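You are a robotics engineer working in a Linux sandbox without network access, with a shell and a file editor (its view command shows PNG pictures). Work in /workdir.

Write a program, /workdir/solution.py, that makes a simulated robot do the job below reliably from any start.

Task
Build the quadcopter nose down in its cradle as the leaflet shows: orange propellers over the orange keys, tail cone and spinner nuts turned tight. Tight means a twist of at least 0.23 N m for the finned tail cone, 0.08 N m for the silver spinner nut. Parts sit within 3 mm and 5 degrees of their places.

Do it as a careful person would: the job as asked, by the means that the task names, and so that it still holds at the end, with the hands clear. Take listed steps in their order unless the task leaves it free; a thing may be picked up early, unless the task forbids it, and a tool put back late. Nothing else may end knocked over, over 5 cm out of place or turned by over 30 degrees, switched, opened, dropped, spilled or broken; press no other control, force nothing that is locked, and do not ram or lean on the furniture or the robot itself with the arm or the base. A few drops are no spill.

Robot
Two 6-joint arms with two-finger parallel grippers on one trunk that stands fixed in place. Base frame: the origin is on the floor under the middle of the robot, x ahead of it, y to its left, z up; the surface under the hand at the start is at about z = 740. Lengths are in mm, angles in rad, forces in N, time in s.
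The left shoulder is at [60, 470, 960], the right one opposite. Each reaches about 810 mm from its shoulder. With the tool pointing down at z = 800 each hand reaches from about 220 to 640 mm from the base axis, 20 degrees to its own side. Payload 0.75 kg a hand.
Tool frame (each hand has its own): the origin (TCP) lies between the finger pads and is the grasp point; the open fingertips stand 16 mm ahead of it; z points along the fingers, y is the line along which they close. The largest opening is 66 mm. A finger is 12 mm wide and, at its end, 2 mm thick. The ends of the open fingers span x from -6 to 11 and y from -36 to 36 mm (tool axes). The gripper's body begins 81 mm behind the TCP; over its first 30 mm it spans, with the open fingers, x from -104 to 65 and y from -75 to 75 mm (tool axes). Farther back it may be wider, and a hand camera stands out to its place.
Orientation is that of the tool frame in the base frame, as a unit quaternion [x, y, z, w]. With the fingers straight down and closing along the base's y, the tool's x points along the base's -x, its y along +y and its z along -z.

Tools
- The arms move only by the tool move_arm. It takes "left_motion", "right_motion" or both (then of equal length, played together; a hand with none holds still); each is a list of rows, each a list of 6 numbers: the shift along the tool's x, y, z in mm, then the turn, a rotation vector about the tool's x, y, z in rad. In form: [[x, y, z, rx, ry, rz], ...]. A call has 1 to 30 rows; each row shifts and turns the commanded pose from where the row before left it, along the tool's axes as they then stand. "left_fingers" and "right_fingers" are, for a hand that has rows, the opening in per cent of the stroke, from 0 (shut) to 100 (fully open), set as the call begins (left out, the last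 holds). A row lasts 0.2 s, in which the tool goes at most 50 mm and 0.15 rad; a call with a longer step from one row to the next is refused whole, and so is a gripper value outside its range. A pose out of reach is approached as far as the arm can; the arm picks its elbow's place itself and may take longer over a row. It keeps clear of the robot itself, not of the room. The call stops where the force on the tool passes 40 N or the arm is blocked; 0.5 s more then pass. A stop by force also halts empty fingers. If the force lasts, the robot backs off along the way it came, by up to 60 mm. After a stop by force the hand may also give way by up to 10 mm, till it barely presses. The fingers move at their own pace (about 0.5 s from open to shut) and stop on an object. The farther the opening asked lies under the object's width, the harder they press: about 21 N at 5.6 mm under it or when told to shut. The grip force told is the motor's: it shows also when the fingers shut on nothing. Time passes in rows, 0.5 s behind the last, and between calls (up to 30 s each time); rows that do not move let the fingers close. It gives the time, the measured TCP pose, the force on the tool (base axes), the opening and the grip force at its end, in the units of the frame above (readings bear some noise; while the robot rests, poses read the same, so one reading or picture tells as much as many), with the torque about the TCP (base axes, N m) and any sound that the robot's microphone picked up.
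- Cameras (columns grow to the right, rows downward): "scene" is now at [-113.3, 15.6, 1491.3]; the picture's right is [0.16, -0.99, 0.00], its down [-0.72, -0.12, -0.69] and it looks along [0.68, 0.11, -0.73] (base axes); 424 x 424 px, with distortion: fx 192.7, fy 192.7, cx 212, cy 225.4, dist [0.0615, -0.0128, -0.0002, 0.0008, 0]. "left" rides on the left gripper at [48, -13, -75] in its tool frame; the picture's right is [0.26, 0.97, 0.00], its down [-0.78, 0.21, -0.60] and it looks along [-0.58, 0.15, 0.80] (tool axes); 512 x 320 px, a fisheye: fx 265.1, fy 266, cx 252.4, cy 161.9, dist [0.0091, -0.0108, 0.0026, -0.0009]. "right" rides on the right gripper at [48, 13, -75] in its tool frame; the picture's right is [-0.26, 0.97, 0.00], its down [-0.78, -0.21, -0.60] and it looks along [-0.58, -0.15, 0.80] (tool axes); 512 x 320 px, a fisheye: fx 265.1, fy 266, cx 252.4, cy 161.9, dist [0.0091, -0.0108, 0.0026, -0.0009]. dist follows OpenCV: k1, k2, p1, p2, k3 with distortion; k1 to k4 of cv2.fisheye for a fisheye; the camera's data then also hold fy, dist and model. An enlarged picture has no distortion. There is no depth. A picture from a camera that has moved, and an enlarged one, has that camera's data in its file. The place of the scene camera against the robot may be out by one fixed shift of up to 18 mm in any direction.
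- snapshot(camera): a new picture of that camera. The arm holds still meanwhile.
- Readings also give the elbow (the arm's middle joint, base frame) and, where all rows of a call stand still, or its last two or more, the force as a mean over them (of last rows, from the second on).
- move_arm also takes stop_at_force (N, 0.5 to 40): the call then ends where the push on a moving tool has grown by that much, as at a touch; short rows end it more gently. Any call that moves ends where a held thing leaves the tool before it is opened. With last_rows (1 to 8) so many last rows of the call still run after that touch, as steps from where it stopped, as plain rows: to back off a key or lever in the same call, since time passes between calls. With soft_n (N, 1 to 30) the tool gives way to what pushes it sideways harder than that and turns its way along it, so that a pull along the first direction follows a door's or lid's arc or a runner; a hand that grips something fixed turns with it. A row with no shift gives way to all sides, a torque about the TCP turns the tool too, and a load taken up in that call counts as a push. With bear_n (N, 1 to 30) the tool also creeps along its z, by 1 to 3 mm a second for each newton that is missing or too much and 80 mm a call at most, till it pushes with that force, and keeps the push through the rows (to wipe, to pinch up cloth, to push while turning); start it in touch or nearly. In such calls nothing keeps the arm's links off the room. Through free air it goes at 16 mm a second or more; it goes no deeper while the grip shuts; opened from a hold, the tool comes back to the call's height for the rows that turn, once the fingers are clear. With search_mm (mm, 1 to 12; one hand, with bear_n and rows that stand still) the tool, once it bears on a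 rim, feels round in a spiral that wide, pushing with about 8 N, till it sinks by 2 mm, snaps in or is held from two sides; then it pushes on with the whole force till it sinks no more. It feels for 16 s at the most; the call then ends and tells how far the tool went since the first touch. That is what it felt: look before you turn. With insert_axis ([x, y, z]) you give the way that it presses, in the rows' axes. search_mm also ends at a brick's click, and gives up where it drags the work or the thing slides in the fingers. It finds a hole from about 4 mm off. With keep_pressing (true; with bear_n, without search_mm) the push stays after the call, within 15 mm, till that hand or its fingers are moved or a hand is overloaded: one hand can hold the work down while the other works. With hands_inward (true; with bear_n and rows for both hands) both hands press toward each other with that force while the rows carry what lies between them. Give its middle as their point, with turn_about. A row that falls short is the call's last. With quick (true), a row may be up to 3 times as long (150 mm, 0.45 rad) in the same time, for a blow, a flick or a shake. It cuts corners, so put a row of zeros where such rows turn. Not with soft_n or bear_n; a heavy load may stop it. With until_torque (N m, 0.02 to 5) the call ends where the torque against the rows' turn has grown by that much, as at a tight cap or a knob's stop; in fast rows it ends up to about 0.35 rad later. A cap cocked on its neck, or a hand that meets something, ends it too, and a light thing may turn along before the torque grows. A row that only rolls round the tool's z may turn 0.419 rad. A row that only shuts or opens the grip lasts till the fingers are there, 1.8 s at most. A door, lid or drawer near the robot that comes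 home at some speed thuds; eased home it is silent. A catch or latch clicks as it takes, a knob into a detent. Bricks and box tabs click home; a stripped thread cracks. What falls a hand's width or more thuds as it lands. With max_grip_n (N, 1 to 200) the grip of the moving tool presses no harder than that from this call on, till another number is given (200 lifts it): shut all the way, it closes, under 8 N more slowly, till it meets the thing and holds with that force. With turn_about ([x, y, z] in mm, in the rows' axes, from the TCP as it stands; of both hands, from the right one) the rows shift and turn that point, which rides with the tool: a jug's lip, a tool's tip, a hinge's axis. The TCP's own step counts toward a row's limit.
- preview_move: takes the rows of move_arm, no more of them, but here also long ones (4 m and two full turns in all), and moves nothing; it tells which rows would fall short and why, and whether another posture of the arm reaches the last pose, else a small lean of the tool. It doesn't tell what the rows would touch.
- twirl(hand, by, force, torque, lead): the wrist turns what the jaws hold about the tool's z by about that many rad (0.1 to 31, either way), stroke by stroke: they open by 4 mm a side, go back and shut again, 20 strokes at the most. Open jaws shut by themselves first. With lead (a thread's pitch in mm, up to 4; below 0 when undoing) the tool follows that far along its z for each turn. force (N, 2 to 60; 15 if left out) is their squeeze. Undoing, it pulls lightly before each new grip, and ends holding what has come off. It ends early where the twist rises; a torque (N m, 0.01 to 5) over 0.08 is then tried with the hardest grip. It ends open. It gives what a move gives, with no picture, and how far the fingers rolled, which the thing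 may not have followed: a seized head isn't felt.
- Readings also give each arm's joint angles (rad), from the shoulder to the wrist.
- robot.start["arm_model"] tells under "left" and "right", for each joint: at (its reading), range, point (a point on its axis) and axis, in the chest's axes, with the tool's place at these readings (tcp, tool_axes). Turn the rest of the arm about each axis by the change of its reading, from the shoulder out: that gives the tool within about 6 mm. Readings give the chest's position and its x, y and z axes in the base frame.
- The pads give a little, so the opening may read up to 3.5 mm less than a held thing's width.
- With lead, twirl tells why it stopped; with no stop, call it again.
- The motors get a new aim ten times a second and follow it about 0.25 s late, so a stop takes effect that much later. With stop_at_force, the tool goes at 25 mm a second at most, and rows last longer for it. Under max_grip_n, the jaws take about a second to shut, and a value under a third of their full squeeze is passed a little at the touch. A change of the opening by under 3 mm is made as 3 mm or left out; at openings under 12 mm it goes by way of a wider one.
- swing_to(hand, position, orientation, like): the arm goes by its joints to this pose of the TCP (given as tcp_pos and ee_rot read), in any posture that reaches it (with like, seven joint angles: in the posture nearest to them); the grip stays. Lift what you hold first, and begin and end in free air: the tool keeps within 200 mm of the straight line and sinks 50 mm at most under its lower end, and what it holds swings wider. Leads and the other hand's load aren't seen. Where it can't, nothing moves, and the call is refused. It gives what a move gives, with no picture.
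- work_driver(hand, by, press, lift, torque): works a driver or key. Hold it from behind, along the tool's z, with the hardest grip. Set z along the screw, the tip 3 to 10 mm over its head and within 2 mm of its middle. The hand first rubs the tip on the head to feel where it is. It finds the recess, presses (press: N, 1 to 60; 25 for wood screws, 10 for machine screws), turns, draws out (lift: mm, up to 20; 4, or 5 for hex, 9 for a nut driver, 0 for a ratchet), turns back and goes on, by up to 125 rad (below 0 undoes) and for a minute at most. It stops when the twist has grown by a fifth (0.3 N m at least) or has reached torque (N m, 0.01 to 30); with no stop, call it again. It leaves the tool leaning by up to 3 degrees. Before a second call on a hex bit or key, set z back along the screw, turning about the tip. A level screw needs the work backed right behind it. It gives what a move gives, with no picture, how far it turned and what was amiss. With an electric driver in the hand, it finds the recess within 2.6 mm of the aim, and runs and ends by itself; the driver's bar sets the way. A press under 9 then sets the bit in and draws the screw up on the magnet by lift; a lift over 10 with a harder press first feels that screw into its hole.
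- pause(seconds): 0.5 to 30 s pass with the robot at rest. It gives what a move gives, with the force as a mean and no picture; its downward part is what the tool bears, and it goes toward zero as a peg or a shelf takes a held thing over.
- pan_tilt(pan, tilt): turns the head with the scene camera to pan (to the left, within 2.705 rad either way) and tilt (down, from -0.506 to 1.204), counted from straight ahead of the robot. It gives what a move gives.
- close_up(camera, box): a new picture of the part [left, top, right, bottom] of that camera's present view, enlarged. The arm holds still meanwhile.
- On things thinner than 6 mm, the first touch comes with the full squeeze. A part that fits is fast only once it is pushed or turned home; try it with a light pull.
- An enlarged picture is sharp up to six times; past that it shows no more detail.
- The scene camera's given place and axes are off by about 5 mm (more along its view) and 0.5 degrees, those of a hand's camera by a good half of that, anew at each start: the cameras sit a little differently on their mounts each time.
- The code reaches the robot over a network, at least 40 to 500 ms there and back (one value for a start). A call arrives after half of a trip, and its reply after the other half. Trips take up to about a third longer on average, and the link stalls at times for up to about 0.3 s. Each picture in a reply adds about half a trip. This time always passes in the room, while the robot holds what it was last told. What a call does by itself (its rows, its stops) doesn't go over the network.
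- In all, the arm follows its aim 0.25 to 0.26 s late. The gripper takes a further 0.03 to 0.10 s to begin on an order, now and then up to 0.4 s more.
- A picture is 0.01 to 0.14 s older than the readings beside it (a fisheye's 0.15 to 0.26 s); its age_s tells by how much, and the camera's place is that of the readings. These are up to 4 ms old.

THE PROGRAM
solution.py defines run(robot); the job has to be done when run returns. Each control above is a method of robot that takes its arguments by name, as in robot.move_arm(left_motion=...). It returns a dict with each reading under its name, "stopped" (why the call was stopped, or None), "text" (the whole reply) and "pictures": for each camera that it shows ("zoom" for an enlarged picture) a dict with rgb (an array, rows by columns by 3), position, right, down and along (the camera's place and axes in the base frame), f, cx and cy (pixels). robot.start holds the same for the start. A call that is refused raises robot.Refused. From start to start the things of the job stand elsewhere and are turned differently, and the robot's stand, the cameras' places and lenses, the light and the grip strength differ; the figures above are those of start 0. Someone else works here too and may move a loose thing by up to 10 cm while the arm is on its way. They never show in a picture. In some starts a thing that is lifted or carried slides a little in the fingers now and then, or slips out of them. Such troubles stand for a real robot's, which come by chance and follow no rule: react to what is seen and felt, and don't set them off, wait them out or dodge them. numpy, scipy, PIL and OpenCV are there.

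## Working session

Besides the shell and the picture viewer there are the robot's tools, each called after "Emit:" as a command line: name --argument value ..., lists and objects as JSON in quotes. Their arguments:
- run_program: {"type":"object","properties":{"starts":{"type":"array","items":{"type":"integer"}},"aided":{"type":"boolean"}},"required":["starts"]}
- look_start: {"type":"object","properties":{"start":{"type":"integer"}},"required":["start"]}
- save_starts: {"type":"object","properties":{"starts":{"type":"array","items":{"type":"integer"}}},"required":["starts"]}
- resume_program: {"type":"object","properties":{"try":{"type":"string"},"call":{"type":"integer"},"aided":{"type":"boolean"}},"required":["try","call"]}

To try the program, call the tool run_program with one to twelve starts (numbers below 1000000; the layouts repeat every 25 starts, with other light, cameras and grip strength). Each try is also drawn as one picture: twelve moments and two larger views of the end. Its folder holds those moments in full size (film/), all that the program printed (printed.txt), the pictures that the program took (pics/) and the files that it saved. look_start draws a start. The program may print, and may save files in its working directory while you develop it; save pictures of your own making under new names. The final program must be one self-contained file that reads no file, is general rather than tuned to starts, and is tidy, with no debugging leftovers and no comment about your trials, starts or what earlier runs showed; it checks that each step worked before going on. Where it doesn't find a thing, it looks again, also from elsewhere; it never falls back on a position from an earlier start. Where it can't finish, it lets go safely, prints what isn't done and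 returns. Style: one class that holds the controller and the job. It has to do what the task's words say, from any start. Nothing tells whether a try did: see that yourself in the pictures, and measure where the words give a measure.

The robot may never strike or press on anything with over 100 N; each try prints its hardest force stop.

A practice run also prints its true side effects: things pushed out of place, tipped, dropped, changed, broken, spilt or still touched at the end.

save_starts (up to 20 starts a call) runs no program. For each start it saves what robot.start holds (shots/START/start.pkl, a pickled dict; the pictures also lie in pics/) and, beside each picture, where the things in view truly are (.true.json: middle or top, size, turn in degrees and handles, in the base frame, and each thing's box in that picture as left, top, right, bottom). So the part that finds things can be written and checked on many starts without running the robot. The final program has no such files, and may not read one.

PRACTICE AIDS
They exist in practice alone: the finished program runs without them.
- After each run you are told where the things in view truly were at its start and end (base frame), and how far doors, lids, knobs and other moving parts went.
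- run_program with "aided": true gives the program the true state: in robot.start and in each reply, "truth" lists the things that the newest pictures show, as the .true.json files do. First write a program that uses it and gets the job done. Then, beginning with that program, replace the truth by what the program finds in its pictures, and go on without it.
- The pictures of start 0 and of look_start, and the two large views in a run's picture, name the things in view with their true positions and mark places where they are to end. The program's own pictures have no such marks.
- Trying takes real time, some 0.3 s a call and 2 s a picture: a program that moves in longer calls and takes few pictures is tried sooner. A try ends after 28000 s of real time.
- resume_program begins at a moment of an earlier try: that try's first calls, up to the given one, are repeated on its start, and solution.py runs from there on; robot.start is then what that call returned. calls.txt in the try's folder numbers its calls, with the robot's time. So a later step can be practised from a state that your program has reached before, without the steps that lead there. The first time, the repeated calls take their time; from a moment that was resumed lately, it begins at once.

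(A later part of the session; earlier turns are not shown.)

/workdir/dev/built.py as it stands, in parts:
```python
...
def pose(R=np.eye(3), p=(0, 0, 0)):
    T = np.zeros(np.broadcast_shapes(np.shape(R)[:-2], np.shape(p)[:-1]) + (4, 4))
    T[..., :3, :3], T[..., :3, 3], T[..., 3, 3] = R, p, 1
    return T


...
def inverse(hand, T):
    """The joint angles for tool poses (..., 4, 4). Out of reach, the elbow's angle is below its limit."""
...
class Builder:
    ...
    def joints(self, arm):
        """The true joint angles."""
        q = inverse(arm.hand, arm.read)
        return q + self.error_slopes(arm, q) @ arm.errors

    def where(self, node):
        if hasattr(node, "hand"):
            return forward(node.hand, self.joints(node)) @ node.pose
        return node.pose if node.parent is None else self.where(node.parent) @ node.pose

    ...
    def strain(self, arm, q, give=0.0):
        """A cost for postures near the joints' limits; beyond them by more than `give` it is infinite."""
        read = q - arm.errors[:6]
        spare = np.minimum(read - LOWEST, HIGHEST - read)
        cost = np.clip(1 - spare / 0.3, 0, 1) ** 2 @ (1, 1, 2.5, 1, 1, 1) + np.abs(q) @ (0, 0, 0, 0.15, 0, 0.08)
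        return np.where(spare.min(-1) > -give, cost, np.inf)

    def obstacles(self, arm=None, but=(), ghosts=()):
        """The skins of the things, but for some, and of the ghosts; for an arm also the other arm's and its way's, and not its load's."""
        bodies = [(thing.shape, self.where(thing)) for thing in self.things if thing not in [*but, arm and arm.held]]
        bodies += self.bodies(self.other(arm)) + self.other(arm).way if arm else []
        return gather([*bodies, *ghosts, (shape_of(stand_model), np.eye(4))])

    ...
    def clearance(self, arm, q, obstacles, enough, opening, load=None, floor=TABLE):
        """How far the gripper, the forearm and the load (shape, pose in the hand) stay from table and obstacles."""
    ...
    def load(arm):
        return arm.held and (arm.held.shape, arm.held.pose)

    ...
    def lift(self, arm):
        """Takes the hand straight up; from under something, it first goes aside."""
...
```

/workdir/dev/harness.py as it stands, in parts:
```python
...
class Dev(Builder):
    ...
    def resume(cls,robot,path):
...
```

```bash
cd /workdir/dev; export OPENBLAS_NUM_THREADS=1; sed -n '933,942p' ../runs/047_start21/calls.txt | tr '\n' ';'; grep "c93[4-9]\]\|c94[0-9]\]" ../runs/047_start21/log.txt | grep -v "stops so far: 1, the hardest at 40 N$\|  fit"| cut -c1-330; python3 - <<'E'
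from harness import *
b=Dev.resume(None,'../runs/047_start21/ck_t7.pkl'); arm=b.arms[1]
b.slide=lambda arm,T,*a,**k: print('slide',T[:3,3]-b.where(arm)[:3,3])
b.nudge=lambda *a: print('nudge'); b.anchor=lambda *a:0
print(b.clearance(arm, b.joints(arm)[None], b.obstacles(arm), 8, arm.opening, b.load(arm)), b.joints(arm)-arm.errors[:6], LOWEST,HIGHEST)
b.lift(arm)
print(b.strain(arm,inverse('right',pose(p=np.outer([5,10,20,30,40,50],Z))@b.where(arm)),GIVE))
E
sed -n '/^def distances/,$p' ../src/b_shapes.py; grep -h -B6 "held thing left the tool; the commanded pose is now the measured one$" ../runs/04[4-6]*/log.txt | grep -v "  fit" | cut -c1-150
```

```text
933 1367.0 s close_up;934 1368.7 s move_arm;935 1369.9 s move_arm;936 1373.2 s move_arm;937 1374.4 s swing_to;938 1376.6 s move_arm;939 1380.4 s move_arm;940 1385.5 s move_arm;941 1385.9 s close_up;942 1386.8 s close_up;[1369s cpu100 c934] SETBACK RuntimeError('the pack jams') push_in:2273 < fit:2288 < install:2612 < install:80 < advance:2692
[1369s cpu100 c934] CHECKPOINT t7 552 MB
[1373s cpu100 c936]    TEXT stops so far: 1, the hardest at 40 N | stopped in row 11 (right hand): the force on the tool passed its limit at 40 N (the readings are from after the stop); the commanded pose is now the measured one
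[1386s cpu101 c941]    oriented pack True
[-0.37] [0.59 1.1  0.46 1.   1.1  1.92] [-1.3  -1.2   0.32 -2.9   0.2  -2.93] [2.   1.19 2.95 2.9  2.1  2.93]
slide [0. 0. 5.]
slide [ 34.44 -83.15   5.  ]
slide [ 34.44 -83.15  50.  ]
[1.7  1.96 2.86  inf  inf  inf]
def distances(shape, points, reach):
    """A lower bound of how far the points lie outside the shape (below 0: inside), up to `reach`."""
    out = np.full(len(points), float(reach))
    x, y, z = np.ascontiguousarray(points.T)
    for hull in shape.hulls:
        low, high = hull.low - reach, hull.high + reach
        i = np.flatnonzero((x > low[0]) & (x < high[0]) & (y > low[1]) & (y < high[1]) & (z > low[2]) & (z < high[2]))
        for part in np.array_split(i, 1 + len(i) // 4000) if len(i) else ():
            p = points[part]
            to_box = np.linalg.norm(np.maximum(hull.low - p, p - hull.high).clip(0), axis=1)
            d = (hull.normals @ p.T + hull.offsets[:, None]).max(0)
            out[part] = np.minimum(out[part], np.where(d > 0, np.maximum(d, to_box), d))
    return out


def gather(bodies):
    """The skins of all the (shape, pose)."""
    return np.concatenate([apply(T.astype(np.float32), skin(shape).reshape(-1, 3)).reshape(skin(shape).shape)
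                           for shape, T in bodies]).astype(np.float32)


def room(shape, poses, obstacles, enough):
    """How far the shape stays from the obstacles' skins at each of the poses, up to `enough`."""
    out = np.full(len(poses), float(enough))
    back, middles = inv(poses).astype(np.float32), apply(poses, shape.middle)
    reach = shape.radius + enough + CELL
    around = np.flatnonzero(((obstacles[:, 0] > middles.min(0, initial=1e4) - reach)
                             & (obstacles[:, 0] < middles.max(0, initial=-1e4) + reach)).all(1))
    for first in range(0, len(poses) if len(around) else 0, 128):
        i, c = np.nonzero(cdist(middles[first:first + 128], obstacles[around, 0]) < reach)
        i, c = i + first, around[c]
        d = distances(shape, np.einsum("nij,nj->ni", back[i, :3, :3], obstacles[c, 0]) + back[i, :3, 3], enough + CELL)
        np.minimum.at(out, i, d)
        near = (d < out[i] + 0.75 * CELL) & (out[i] > 0)
        i, c = i[near], c[near]
        points = obstacles[c] @ back[i, :3, :3].swapaxes(1, 2) + back[i, None, :3, 3]
        np.minimum.at(out, i, distances(shape, points.reshape(-1, 3), enough).reshape(points.shape[:2]).min(1))
    return out
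[2742s cpu197 c1765]    stroke 1.81 [-0.2  -0.79  0.94] 14.3 [0.01, 0.1, 0.04] [([332.0, 148.0, 955.0], -11.0)]
[2754s cpu197 c1767]    stroke 1.46 [ 1.15 -1.56  0.02] 14.6 [-0.02, -0.02, 0.04] [([331.0, 150.0, 954.0], -118.0)]
[2764s cpu197 c1769]    TEXT stopped in row 15 (left hand): the held thing left the tool; the commanded pose is now the measured one
--
[2809s cpu158 c1726]    stroke 0.70 [ 0.6   0.98 -2.14] 14.9 [-0.03, 0.03, 0.15] [([486.0, -207.0, 956.0], -42.0)]
[2814s cpu158 c1728]    stroke 0.64 [ 0.12  0.36 -2.94] 14.3 [0.05, -0.03, 0.04] [([495.0, -207.0, 956.0], -36.0)]
[2819s cpu158 c1730]    TEXT stopped in row 9 (right hand): the held thing left the tool; the commanded pose is now the measured one
--
[1167s cpu114 c896] SETBACK RuntimeError('the fuselage does not go in') enter:2193 < fit:2223 < install:2506 < install:79 < advance:2584
[1167s cpu114 c896] CHECKPOINT t3 497 MB
[1178s cpu114 c898]    TEXT stopped in row 17 (left hand): the held thing left the tool; the commanded pose is now the measured one
```

```bash
cd /workdir; f(){ grep -v "oriented\|  fit \|CHECKPOINT\|stops so far" runs/047_start$1/log.txt | grep -B$3 -A$4 "SETBACK.*$2" | cut -c1-${5:-165}; echo; }; echo 21; f 21 "come round" 3 0;  f 21 "fuselage jams" 14 0; echo 11; f 11 "not reach" 5 1; echo 20; f 20 "left arm does not" 5 1; echo 22; f 22 "push the white" 12 7; echo 13; f 13 "not where" 3 2
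```

```text
21
[154s cpu30 c72] SEAT 0 fuselage [542.64  51.46 924.57]
[154s cpu32 c72] move_aside wing [458.86 402.94 756.68]
[160s cpu33 c74] pick_for wing [9.58  inf] [4.62 4.85] [14.35   inf]
[194s cpu33 c98] SETBACK RuntimeError('the fingers do not come round the wing') grip:1978 < pick:2051 < pick_for:2109 < move_aside:2150 < clear_site:2602 < install:2

[318s cpu41 c167] grip fuselage width 56 55.4 [-0.19 -0.64  0.49 -0.4  -0.55 -0.53]
[322s cpu41 c171] fetch left 0.09799570483079509 False
[339s cpu42 c181] lined fuselage [ -2.77   0.86 111.53] rot [-0.07  0.02  0.02] [-2.9, 2.4, -2.1] 55.0
[350s cpu43 c188]    land fuselage [-0.51  0.03 30.64] rot [ 0.06  0.17 -0.02] [5.4, -4.7, -0.2] 55.0
[355s cpu43 c192]    lower left 0.2 lag 2.9
[355s cpu43 c197] sunk fuselage [ 0.05 -0.17 22.13] rot [ 0.37 -0.05 -0.08] [3.8, -2.8, -0.7] 55.0
[362s cpu43 c199]    lower left 18.8 lag 7.3
[362s cpu44 c204] sunk fuselage [ 0.59  0.42 17.63] rot [ 0.67 -0.29 -0.04] [2.8, -0.9, 1.1] 55.0
[371s cpu44 c207]    lower left 18.9 lag 11.4
[371s cpu44 c212] sunk fuselage [-0.01  0.4  17.86] rot [-2.28  1.79  0.03] [-1.6, 1.7, 9.5] 55.0
[381s cpu44 c215]    lower left 12.9 lag 7.6
[381s cpu44 c220] sunk fuselage [ 0.16 -0.02 11.65] rot [ 0.05 -0.32 -0.08] [4.4, -2.5, -1.3] 55.0
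[389s cpu44 c223]    lower left 13.1 lag 10.2
[389s cpu45 c228] sunk fuselage [ 0.06  0.18 12.  ] rot [-1.51  1.5   0.02] [-3.0, 3.9, 7.9] 55.0
[395s cpu45 c229] SETBACK RuntimeError('the fuselage jams') push_in:2273 < fit:2288 < install:2612 < install:80 < advance:2692

11
[714s cpu68 c445]    land wing [ 0.63 -0.95 54.84] rot [ 0.1   0.08 -0.08] [3.6, -4.0, 0.6] 7.9
[716s cpu68 c447]    land wing [ 0.24 -0.79 52.39] rot [-0.04 -0.03  0.04] [4.9, -3.6, 1.1] 7.9
[720s cpu68 c449]    land wing [-1.07 -0.42 55.06] rot [-0.04  0.2   0.04] [-1.8, 1.3, -0.6] 7.9
[723s cpu68 c452]    lower left -1.3 lag 0.0
[723s cpu69 c458] sunk wing [-4.08  1.14 50.33] rot [-0.33  9.97 -0.96] [1.5, -2.3, 3.6] 8.1
[728s cpu70 c464] SETBACK RuntimeError('the left arm does not reach') slide:1796 < land:2226 < enter:2249 < fit:2287 < install:2612 < install:80 < advance:2692
[741s cpu70 c479] SEAT 4 wing [388.85  97.89 926.79]

20
[317s cpu48 c243] SEAT 7 wing [490.53   1.75 924.22]
[326s cpu49 c246] pick_for wing [0.81 2.97] [0.61 1.93] [2.03  inf]
[338s cpu50 c253] grip wing width 9.0 8.2 [-0.31 -0.89  1.25  0.31 -0.16  0.05]
[340s cpu50 c255] fetch left 1.1254054599745629 False
[368s cpu52 c273] lined wing [-2.02 -4.39 58.64] rot [-0.89  0.32  0.05] [1.2, -1.2, -0.3] 8.2
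[368s cpu52 c273] SETBACK RuntimeError('the left arm does not reach') slide:1796 < land:2226 < enter:2249 < fit:2287 < install:2612 < install:80 < advance:2692
[379s cpu53 c289] SEAT 7 wing [490.71   2.12 923.75]

22
[933s cpu95 c722]    lower left 0.6 lag 0.6
[944s cpu96 c728] pick_for white propeller [2.02 1.49] [0.28 2.74] [4.16  inf]
[951s cpu96 c734] grip white propeller width 13.7 10.9 [-0.15 -0.1   0.5   0.15  0.02  0.01]
[952s cpu96 c736] fetch left 0.15610603835638404 False
[965s cpu97 c747] lined white propeller [ 3.52  1.01 31.83] rot [0.35 0.14 0.32] [5.2, -3.6, 0.3] 10.9
[970s cpu98 c755]    land white propeller [ 0.37 -0.52 15.65] rot [ 0.19  0.04 -0.04] [8.9, -4.9, 1.7] 10.9
[973s cpu98 c757]    land white propeller [ 0.1  -0.07 22.85] rot [-0.12 -0.05  0.25] [6.8, -4.9, 1.5] 10.9
[976s cpu98 c760]    lower left 0.3 lag 1.3
[976s cpu98 c766] sunk white propeller [0.32 0.24 8.72] rot [-0.36 -0.48  0.4 ] [7.3, -5.5, 0.0] 10.9
[981s cpu98 c769]    lower left -1.6 lag 0.3
[981s cpu99 c775] sunk white propeller [0.08 0.57 0.23] rot [-0.26 -0.41  0.39] [7.1, -4.8, 0.4] 10.9
[988s cpu99 c780] gauge True white propeller [0.11 0.82 1.64] rot [ 0.21 -1.22  0.7 ]
[988s cpu99 c780] SETBACK RuntimeError('no hand can push the white propeller home') press:2323 < secure:2339 < install:2613 < install:80 < advance:2692
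[996s cpu100 c789] SEAT 11 white propeller [592.32  93.1  937.99]
[1002s cpu100 c792] gauge True white propeller [0.26 0.93 0.76] rot [0.38 0.21 0.06]
[1002s cpu100 c792] SEAT 8 orange propeller [483.46  -9.21 942.57]
[1008s cpu101 c794] pick_for orange propeller [0.53 0.16] [0.29 0.14] [0.95 0.47]
[1018s cpu101 c801] grip orange propeller width 13.7 10.9 [ 1.17  1.32  0.05 -0.31  0.38 -0.01]
[1020s cpu101 c803] fetch right 0.24202090771372425 False
[1033s cpu102 c813] lined orange propeller [ 2.39  0.79 37.06] rot [ 1.06 -0.25 -0.35] [-3.2, -3.6, -0.9] 10.9

13
[398s cpu51 c276] sunk wing [ 0.07 -0.1  27.05] rot [-0.02 -1.   -0.8 ] [1.2, -1.2, 1.2] 8.5
[411s cpu52 c284] gauge True wing [-0.38  0.61  0.46] rot [ 0.17  0.8  -0.01]
[411s cpu52 c284] SEAT 7 wing [542.91 -58.74 923.99]
[426s cpu54 c289] SETBACK RuntimeError('the wing is not where it was') pick_for:2092 < fetch:2129 < fit:2285 < install:2612 < install:80 < advance:2692
[439s cpu59 c308]   scan 147 wing 0.76
[445s cpu60 c310] SEAT 7 wing [542.88 -58.74 923.89]
--
[1074s cpu112 c830] sunk controller [ 0.3  -0.7   0.44] rot [-0.42 -1.49  0.43] [1.0, -2.2, 10.1] 27.0
[1081s cpu113 c835] gauge True controller [-0.42  0.23 -0.43] rot [-0.03 -0.23 -0.34]
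[1081s cpu113 c835] SEAT 15 cone [542.53  46.93 924.73]
[1095s cpu114 c840] SETBACK RuntimeError('the cone is not where it was') pick_for:2092 < fetch:2129 < fit:2285 < install:2612 < install:80 < advance:2692
[1107s cpu117 c854]   scan 418 cone 0.67
[1111s cpu117 c856] SEAT 15 cone [542.55  46.97 924.71]
```

```bash
cd /workdir; sed -n 1,241p src/f_zfind.py
```

```text
    # ---- finding

    def missing(self, kind):
        return STOCK[kind][0] - len(self.named(kind))

    @property
    def cradle(self):
        return next(iter(self.named("cradle")), None)

    def lying(self):
        """The parts that wait on the table."""
        return [thing for thing in self.things if thing.kind in PARTS and thing.parent is None and not thing.fitted]

    def middle(self, thing):
        return apply(self.where(thing), thing.shape.middle)

    def ground(self, spots, inset=0):
        """The spots (x, y), at the height of the table or of the plate that lies there."""
        spots = np.c_[spots[:, :2], np.full(len(spots), TABLE)]
        for thing in self.things:
            if thing.kind in ("tray", "rack", "cradle"):
                plate, local = thing.shape.hulls[0], apply(inv(self.where(thing)), spots)
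                spots[(np.abs(local[:, :2]) < plate.high[:2] - inset).all(1), 2] = TABLE + plate.high[2]
        return spots

    def weigh_down(self, thing):
        """Takes in that a part which lies about on the ground touches it."""
        T = self.where(thing)
        corners = apply(T, thing.shape.corners)
        heights = corners[:, 2] - self.ground(corners, 4)[:, 2]
        if heights.min() < 3:
            J = np.r_[T[2, :3], np.cross(thing.shape.corners[heights.argmin()], T[2, :3])] / 0.6
            self.absorb(self.table, thing, T, np.outer(J, J), -J * heights.min() / 0.6)

    def on_table(self, spots, inset=0):
        """Which spots are on the table, in whose middle part the cradle is fixed."""
        x, y = (spots[:, :2] - self.cradle.pose[:2, 3]).T
        return (x > inset - 275) & (np.abs(y) < 660 - inset)

    def overview(self, camera, low, high, zoom):
        """A top view of the table between two corners (x, y)."""
        lens, size = camera.lens, np.array(camera.lens["rgb"].shape[1::-1])
        points = np.linspace(np.linspace(low, (low[0], high[1]), 9), np.linspace((high[0], low[1]), high, 9), 9)
        points = apply(inv(self.where(camera)), np.c_[points.reshape(-1, 2), np.full(81, TABLE)])
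        pixels = lens_pixels(lens, points).clip(0, size)
        side = int(np.clip(size[0] * lens["f"] / (zoom * np.median(points[:, 2])), size[0] / 5, size[1]))
        starts = [np.linspace(a, b - side, int(np.ceil((b - a) / (0.94 * side)))) for a, b in zip(pixels.min(0), pixels.max(0) + 1)]
        tiles = [self.close_up(camera, corner, side) for corner in itertools.product(*starts)]
        return top_view(tiles, self.where(camera), low, high, zoom)

    def candidates(self, picture, kind):
        """The poses at which the kind matches the top view's unexplained edges best."""
        part, shape, (count, tint, share) = KINDS[kind], shape_of(*KINDS[kind].model), STOCK[kind]
        radius = shape.radius * picture.zoom
        level, window = int(np.clip(np.log2(radius / 5), 1, 3 + (radius > 100))), (int(1.5 * radius) + 4,) * 2
        spots = self.ground(table_spots(0.75 * 2 ** level / picture.zoom, 900 if kind in PARTS else 1000))
        if kind in PARTS and self.cradle:
            spots = spots[self.on_table(spots, 10)]
        for place in (place for name, place in self.duds if name == kind):
            spots = spots[np.linalg.norm(spots[:, :2] - place[:2], axis=1) > 15]
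        likely = ((cv2.blur(ridges(picture)[0], window) > 0.17 / radius) & picture.covered
                  & (cv2.blur(np.float32(picture.tints[tint]), window) > share / 7))
        found = []
        for down, rise in itertools.product(part.rests, (0, 12) if "propeller" in kind else (0,)):
            rest = shift(0, 0, rise) @ resting(kind, down)
            middles = project(picture, apply(inv(picture.told), spots + apply(rest, shape.middle)))
            i = np.flatnonzero(((middles > 0) & (middles < picture.size - 1)).all(1))
            scores, poses = sweep(picture, shape, rest, len(part.turns) if tuple(down[:2]) == (0, 0) else 1,
                                  spots[i[likely[tuple(middles[i].astype(int).T[::-1])]]], level, part.swivel)
            for _ in range((self.missing(kind) + 5) * bool(len(scores))):
                best = poses[scores.argmax()]
                found.append((scores.max(), best))
                apart = np.linalg.norm(apply(poses, shape.middle) - apply(best, shape.middle), axis=1)
                apart += shape.radius * np.linalg.norm(poses[:, :3, 2] - best[:3, 2], axis=1)
                scores[apart < np.clip(shape.radius / 3, 9, 25)] = 0
        found.sort(key=lambda item: -item[0])
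        return [T for score, T in found[:3 * count + 3] if score > max(0.12, 0.5 * found[0][0])]

    def try_pose(self, picture, kind, T, screens):
        """Fits the kind near a pose at which it rests; a part may also lean on something."""
        shape, best = shape_of(*KINDS[kind].model), None
        A, reach = adjoint(inv(T) @ pose(p=apply(T, shape.middle))), np.clip(shape.radius / 12, 2, 8)
        for rise, lean in ((1, 1), (6, 12)) if kind in PARTS else ((12, 0.5),):
            cov = A @ spread((reach, reach, rise), (lean, lean, 400 / (shape.radius + 10))) @ A.T
            fit = best_fit(picture, shape, inv(picture.told) @ T, cov, screens, self.rng)
            if fit and (best is None or fit.quality > best.quality + 0.04):
                best = fit
                fit.rest, fit.prior = T, A @ spread((50, 50, 6) if kind in PARTS else (50, 50, 0.8),
                                                    (8, 8, 40) if kind in PARTS else (0.15, 0.15, 40)) @ A.T
        return best

    @staticmethod
    def rate(picture, kind, fit, screens):
        """How surely the kind is there: by its edges that nothing else explains, its tint, and plain surroundings."""
        shape, (_, tint, share) = shape_of(*KINDS[kind].model), STOCK[kind]
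        edges, inside = visible_edges(picture, shape, fit.pose, screens), silhouette(picture, shape, fit.pose)
        if len(edges.index) < 12 or not inside.any():
            return 0
        fits = match_peaks(*edge_peaks(picture, edges, 3), np.zeros(len(edges.index)), 1.2)[1]
        fresh = ~picture.known[tuple(edges.pixels.round().astype(int).T[::-1])]
        shown = len(fits) / len(visible_edges(picture, shape, fit.pose, border=-1e4).index)
        around = picture.smooth[grown(inside, 10 * picture.zoom) & ~grown(inside, round(2.6 * picture.zoom)) & ~picture.known]
        plain = 1 if shape.radius > 20 or not len(around) else np.mean(
            np.linalg.norm(around - np.median(around, 0), axis=1) < 0.14 * np.median(around[:, 0]))
        fit.details = (fits.mean(), (fits * fresh).mean(), shown, picture.tints[tint][inside > 0].mean(), plain)  # DEV
        return ((fits * (0.3 + 0.7 * fresh)).mean() * min(1.3 * shown, 1) ** 0.5 * min(plain + 0.15, 1)
                * min(picture.tints[tint][inside > 0].mean() / share, 1) ** 0.5)

    def scan(self, camera, low, high, zoom):
        """Adds those of the missing things that the camera sees between two corners (x, y) of the table."""
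        picture = self.overview(camera, low, high, zoom)
        turn = inv(self.where(camera)) @ picture.told
        screens = [(shape, inv(picture.told) @ T, margin) for shape, T, margin in self.screens(camera)]
        for shape, T, _ in screens:
            explain(picture, shape, T)
        for kind in STOCK if camera is self.scene else PARTS:
            count = 0
            while self.missing(kind) not in (0, count):
                count = self.missing(kind)
                fits = list(filter(None, (self.try_pose(picture, kind, T, screens) for T in self.candidates(picture, kind))))
                while fits and self.missing(kind):
                    rates = [self.rate(picture, kind, fit, screens) for fit in fits]
                    fit = fits.pop(np.argmax(rates))
                    self.rated(picture, kind, fit, max(rates), sorted(rates)[:-1])  # DEV
                    if max(rates) < (0.3 if kind == "leaflet" else 0.48 if count == self.missing(kind) else 0.62):
                        break
                    thing = self.add_thing(kind, fit.rest, fit.prior)
                    self.take_fit(camera, thing, turn @ fit.pose, fit, fit_noise(picture, thing.shape, fit.pose))
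                    screens.append((thing.shape, fit.pose, 0.3))
                    explain(picture, thing.shape, fit.pose)
                    fit.taken = True  # DEV
        self.scanned(picture)  # DEV

    def rated(self, *details):   # DEV
        pass   # DEV

    def scanned(self, *details):   # DEV
        pass   # DEV

    def scan_table(self):
        for arm in self.arms:
            self.park(arm)
        self.scan(self.scene, (200, -790), (1130, 910), 1)

    def scan_round(self, arm, spot, reach):
        self.scan(arm.camera, spot[:2] - reach, spot[:2] + reach, 2 if reach > 80 else 3)

    def nearest_arm(self, spot):
        return min(self.arms, key=lambda arm: np.linalg.norm(spot - shoulder(arm.hand)))

    def make_way(self, arm, spot):
        if arm.held is None and np.linalg.norm(self.where(arm)[:3, 3] - spot) < 380:
            self.park(arm)

    def view(self, spot, targets, distance, unlike=(), dip=0.55):
        """Brings a hand's camera to see the targets, with the other arm out of the way. Gives its arm, or None."""
        first = self.nearest_arm(spot)
        for arm in (first, self.other(first)):
            self.make_way(self.other(arm), spot)
            if arm.held is None and self.watch([arm], spot, targets, distance, unlike, dip):
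                return arm
        return None

    def make_sure(self, thing):
        """Looks at a part from near by, and at the doubtful ones round it. A part that does not fit is sought anew."""
        spot, rays = self.middle(thing), []
        for _ in range(2):
            arm = self.view(spot, [thing], 130 + min(thing.shape.radius, 70), rays, 0.75)
            if arm is None:
                break
            rays.append(unit(spot - self.where(arm.camera)[:3, 3]))
            for each in sorted(self.lying(), key=lambda each: np.linalg.norm(self.middle(each) - spot)):
                if not each.sure and np.linalg.norm(self.middle(each) - self.where(arm.camera)[:3, 3]) < 300 or each is thing:
                    fit = self.look(arm.camera, each, slack=spread(3, 8), least=0.58)
                    each.sure = bool(fit) and fit.quality > 0.66 and fit.count > 70
                    if each.sure:
                        each.doubts = 0
                        self.weigh_down(each)
            if thing.sure:
                return
            thing.doubts += 1
            self.things.remove(thing)
            for reach in (25 + 1.5 * thing.shape.radius, 130 + thing.shape.radius) * (thing.doubts < 6):
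                count = len(self.things)
                self.scan_round(arm, spot, reach)
                for anew in (each for each in self.things[count:] if each.kind == thing.kind):
                    anew.doubts, anew.sure = thing.doubts, thing.doubts == 4
                    if np.linalg.norm(self.middle(anew) - spot) > 15:
                        anew.sure = False
                        self.duds.append((thing.kind, spot))
                    return
            self.things.append(thing)
        self.things.remove(thing)
        self.duds.append((thing.kind, spot))

    def take_stock(self):
        """Makes sure of all parts, and looks for missing ones: first where one was lost and where the scene camera is blind."""
        spots = self.ground(table_spots(20, 760)) + 8 * Z
        spots = spots[self.on_table(spots)]
        for thing in self.things:
            spots = spots[distances(thing.shape, apply(inv(self.where(thing)), spots), 5) > 3.5 * (thing.kind == "leaflet")]
        odds = (1.1 - self.visible(self.scene, spots)) * np.exp(-(np.linalg.norm(spots - self.middle(self.cradle), axis=1) / 450) ** 2)
        if self.hint is not None:
            odds += np.exp(-(np.linalg.norm(spots[:, :2] - self.hint[:2], axis=1) / 110) ** 2)
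        for _ in range(16):
            for _ in range(40):
                if doubtful := [thing for thing in self.lying() if not thing.sure]:
                    self.make_sure(max(doubtful, key=lambda thing: self.middle(thing)[1]))
            if not any(map(self.missing, PARTS)):
                return
            near = cdist(spots, spots) < 100
            best = (near @ odds).argmax()
            targets = self.rng.choice(spots, 25, p=near[best] * odds / (near[best] @ odds))
            arm = self.view(targets.mean(0), [targets], 250, dip=0.92)
            odds[near[best]] *= 0.6
            if arm:
                self.scan_round(arm, spots[best], 170)
                odds[self.visible(arm.camera, spots) & (np.abs(spots - spots[best]) < 140).all(1)] *= 0.1
        self.duds = []

    def calibrate(self, arm):
        """Learns the errors of the arm's readings from views of the cradle."""
        rays, found = [], 0
        for _ in range(12):
            spot = self.middle(self.cradle)
            if self.watch([arm], spot, [self.cradle], 200 if found else 300, rays[-3:]):
                rays.append(unit(spot - self.where(arm.camera)[:3, 3]))
                found += bool(self.look(arm.camera, self.cradle, least=0.6))
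            if found == 5:
                return self.park(arm)
        raise Setback(f"the {arm.hand} camera does not see the cradle")

    def turn_head(self):
        """Points the scene camera a little elsewhere."""
        before = told_pose(self.scene.lens)
        self.call("pan_tilt", pan=self.rng.uniform(-0.2, 0.2), tilt=self.rng.uniform(0.75, 0.95))
        self.scene.lens = self.robot.snapshot(camera="scene")["pictures"]["scene"]
        self.scene.pose = self.scene.pose @ inv(before) @ told_pose(self.scene.lens)
        self.loosen(self.scene, spread(4, 0.4))
```

```bash
cd /workdir; sed -n 60,146p src/e_estimate.py; sed -n 60,122p src/h_plan.py
```

```text
    def other(self, arm):
        return self.arms[arm is self.arms[0]]

    @staticmethod
    def error_slopes(arm, q):
        """Each joint's reading is off by a constant, and the four in the middle also by the load on them."""
        slopes = np.zeros(np.shape(q) + (10,))
        slopes[..., :6] = np.eye(6)
        slopes[..., range(1, 5), range(6, 10)] = weight_torques(arm.hand, q)[..., 1:5]
        return slopes

    def joints(self, arm):
        """The true joint angles."""
        q = inverse(arm.hand, arm.read)
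        return q + self.error_slopes(arm, q) @ arm.errors

    def where(self, node):
        if hasattr(node, "hand"):
            return forward(node.hand, self.joints(node)) @ node.pose
        return node.pose if node.parent is None else self.where(node.parent) @ node.pose

    def slopes(self, node):
        """How the node's pose, in its own axes, follows the filter's state."""
        J = np.zeros((6, len(self.P)))
        if hasattr(node, "hand"):
            q, T = self.joints(node), self.where(node)
            J[:, node.error_block] = (adjoint(pose(T[:3, :3].T)) @ jacobian(node.hand, q, T[:3, 3])
                                      @ self.error_slopes(node, q))
        elif node.parent is not None:
            J = adjoint(inv(node.pose)) @ self.slopes(node.parent)
        J[:, node.block] += np.eye(6)
        return J

    def relation(self, base, node):
        """The node's pose in the axes of another, and its slopes."""
        T = inv(self.where(base)) @ self.where(node)
        return T, self.slopes(node) - adjoint(inv(T)) @ self.slopes(base)

    def doubt(self, base, node, point=(0, 0, 0)):
        """The covariance, in the base frame's axes, of where a point of the node lies against the other node."""
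        J = self.where(node)[:3, :3] @ np.c_[np.eye(3), -skew(point)] @ self.relation(base, node)[1]
        return J @ self.P @ J.T

    def absorb(self, base, node, T, information, pull=np.zeros(6)):
        """Takes in a measurement: the node stands near T in the axes of `base`."""
        total = np.zeros(len(self.P))
        for _ in range(3):
            expected, J = self.relation(base, node)
            A = self.P @ J.T
            gain = A @ np.linalg.inv(np.eye(6) + information @ J @ A)
            change = gain @ (pull + information @ (gap(expected, T) + J @ total)) - total
            total += change
            for each in self.nodes:
                each.pose = each.pose @ step(change[each.block])
            for arm in self.arms:
                arm.errors = arm.errors + change[arm.error_block]
        self.P -= gain @ information @ A.T
        self.P = (self.P + self.P.T) / 2

    def loosen(self, node, cov):
        self.P[node.block, node.block] += cov

    def reset(self, node, parent, T, cov):
        """Forgets where the node was."""
        node.parent, node.pose = parent, T
        self.P[node.block] = self.P[:, node.block] = 0
        self.loosen(node, cov)

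    def attach(self, node, parent):
        """From now on the node rides with `parent`, or with nothing."""
        node.pose, J = (self.where(node), self.slopes(node)) if parent is None else self.relation(parent, node)
        node.parent = parent
        self.P[node.block] = J @ self.P
        self.P[:, node.block] = self.P @ J.T

    def take_readings(self, reply):
        for arm in self.arms:
            before = arm.read
            arm.read = pose(Rotation.from_quat(reply[arm.hand + "_ee_rot"]).as_matrix(), reply[arm.hand + "_tcp_pos"])
            arm.opening, arm.squeeze = float(reply[arm.hand + "_grip_width"]), float(reply[arm.hand + "_gripper_force"])
            if before is not None:
                kept = np.exp(-max(stride(gap(before, arm.read)) - 0.5, 0) / 120)
                arm.pose = step(kept * gap(np.eye(4), arm.pose))
                self.P[arm.block] *= kept
                self.P[:, arm.block] *= kept
                self.loosen(arm, (1 - kept ** 2) * PLAY)

    def relay(self, thing, final, obstacles):
        """Places to put the part down in between, what the rest of the way costs from each, and what it costs from
        each grasp of each arm, given the `final` costs of these."""
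        grasps = grasps_of(thing.kind)
        places = self.free_places(thing, np.clip(25000 // grasps.poses[..., 0, 0].size, 25, 150), obstacles)
        holds = self.options(thing, places, obstacles).min(2)
        costs = np.minimum(final[::-1].min(1, keepdims=True) + 7, 25)
        for _ in range(2):
            onward = (holds + (np.minimum(final, costs) + grasps.costs)[:, None]).min((0, 2), initial=np.inf) + 2
            costs = (holds + onward[:, None]).min(1, initial=np.inf)
        return SimpleNamespace(places=places, onward=onward, costs=costs)

    def best_place(self, arm, relay):
        """The cost and the pose of the best of the relay's places for the part, as the hand holds it."""
        thing, turns = arm.held, KINDS[arm.held.kind].turns
        poses = (relay.places[:, None] @ turns).reshape(-1, 4, 4)
        costs = (self.hold_costs(arm, poses @ inv(thing.pose), round(arm.grip_width), LIFT, self.obstacles(but=[thing]), 1)
                 + np.repeat(relay.onward, len(turns)))
        return (costs.min(), poses[costs.argmin()]) if len(poses) else (np.inf, None)

    def exchange(self, giver, thing, first, width, costs):
        """The best handover from the grasp `first` to a grasp of the other hand, given those grasps' costs.

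        Gives its cost, the giver's posture, and the new grasp's turn and number."""
        taker, grasps, best = self.other(giver), grasps_of(thing.kind), SimpleNamespace(cost=np.inf)
        turns, numbers = np.indices(grasps.poses.shape[:2]).reshape(2, -1)
        cost = (costs[numbers] + grasps.costs[numbers] + 1.5 * (1 + grasps.poses[turns, numbers, :3, 2] @ first[:3, 2])
                + self.rng.uniform(0, 0.4 * self.setbacks, len(numbers)))
        i = np.argsort(cost + self.rng.uniform(0, 0.7, len(cost)))[:min(np.isfinite(cost).sum(), 300)]
        hand = gather([(shape, first @ shift(0, 0, -back)) for back in (0, 25)
                       for shape in (fingers_shape(round(width)), fingers_shape(round(min(width + SPARE, STROKE))),
                                     shape_of(palm_model, SIDE[giver.hand]))])
        for back, w in itertools.product((0, 25), np.unique(grasps.widths)):
            j = i[(grasps.widths[numbers[i]] == w) & np.isfinite(cost[i])]
            poses = grasps.poses[turns[j], numbers[j]] @ shift(0, 0, -back)
            spare = np.min([room(fingers_shape(round(opening)), poses, hand, 12) for opening in (w, min(w + SPARE, STROKE))]
                           + [room(shape_of(palm_model, SIDE[taker.hand]), poses, hand, 22) - 10], axis=0)
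            cost[j] += np.where(spare > 4.5, (1 - spare / 12) ** 2, np.inf)
        i = i[np.argsort(cost[i])[:min(np.isfinite(cost[i]).sum(), 30)]]
        if not len(i):
            return best
        around, spots = self.obstacles(but=[thing]), self.rng.uniform((280, -170, 900), (480, 170, 1130), (5000, 3))
        spots = spots[cdist(spots, around[around[:, 0, 2] > 800, 0]).min(1) > 90 + thing.shape.radius][:2500]
        places = pose(Rotation.random(len(spots), self.rng).as_matrix(), spots) @ pose(p=-thing.shape.middle)

        def costs_at(arm, grasp):
            q = inverse(arm.hand, np.array([places @ grasp, places @ grasp @ shift(0, 0, -70)]))
            return q.swapaxes(0, 1), np.where(np.abs(q[0] - q[1]).max(-1) < 0.9,
                                              self.strain(arm, q).max(0) + self.pivoting(thing.kind, grasp, places), np.inf)

        q1, cost1 = costs_at(giver, first)
        places, q1, cost1 = (a[np.isfinite(cost1)] for a in (places, q1, cost1 + 0.002 * (spots[:, 2] - 1000)))
        q2, cost2 = map(np.array, zip(*(costs_at(taker, grasps.poses[turns[k], numbers[k]]) for k in i)))
        total = cost[i, None] + cost1 + cost2
        k, p = np.unravel_index(np.argsort(total, axis=None)[:min(np.isfinite(total).sum(), 200)], total.shape)
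        clear = np.min([self.clearance(arm, q[:, backed], around, 30, STROKE) for backed in (0, 1)
                        for arm, q in ((giver, q1[p]), (taker, q2[k, p]))], axis=0)
        for k, p in zip(k[clear >= 30][:15], p[clear >= 30]):
            if (self.clearance(taker, q2[k, p], gather(self.bodies(giver, q1[p, 0])[2:]), 20, STROKE).min() >= 20
                    and self.clearance(giver, q1[p], gather(self.bodies(taker, q2[k, p, 0])[2:]), 20, STROKE).min() >= 20):
                return SimpleNamespace(cost=total[k, p], posture=q1[p, 0], turn=turns[i[k]], number=numbers[i[k]])
        return best
```

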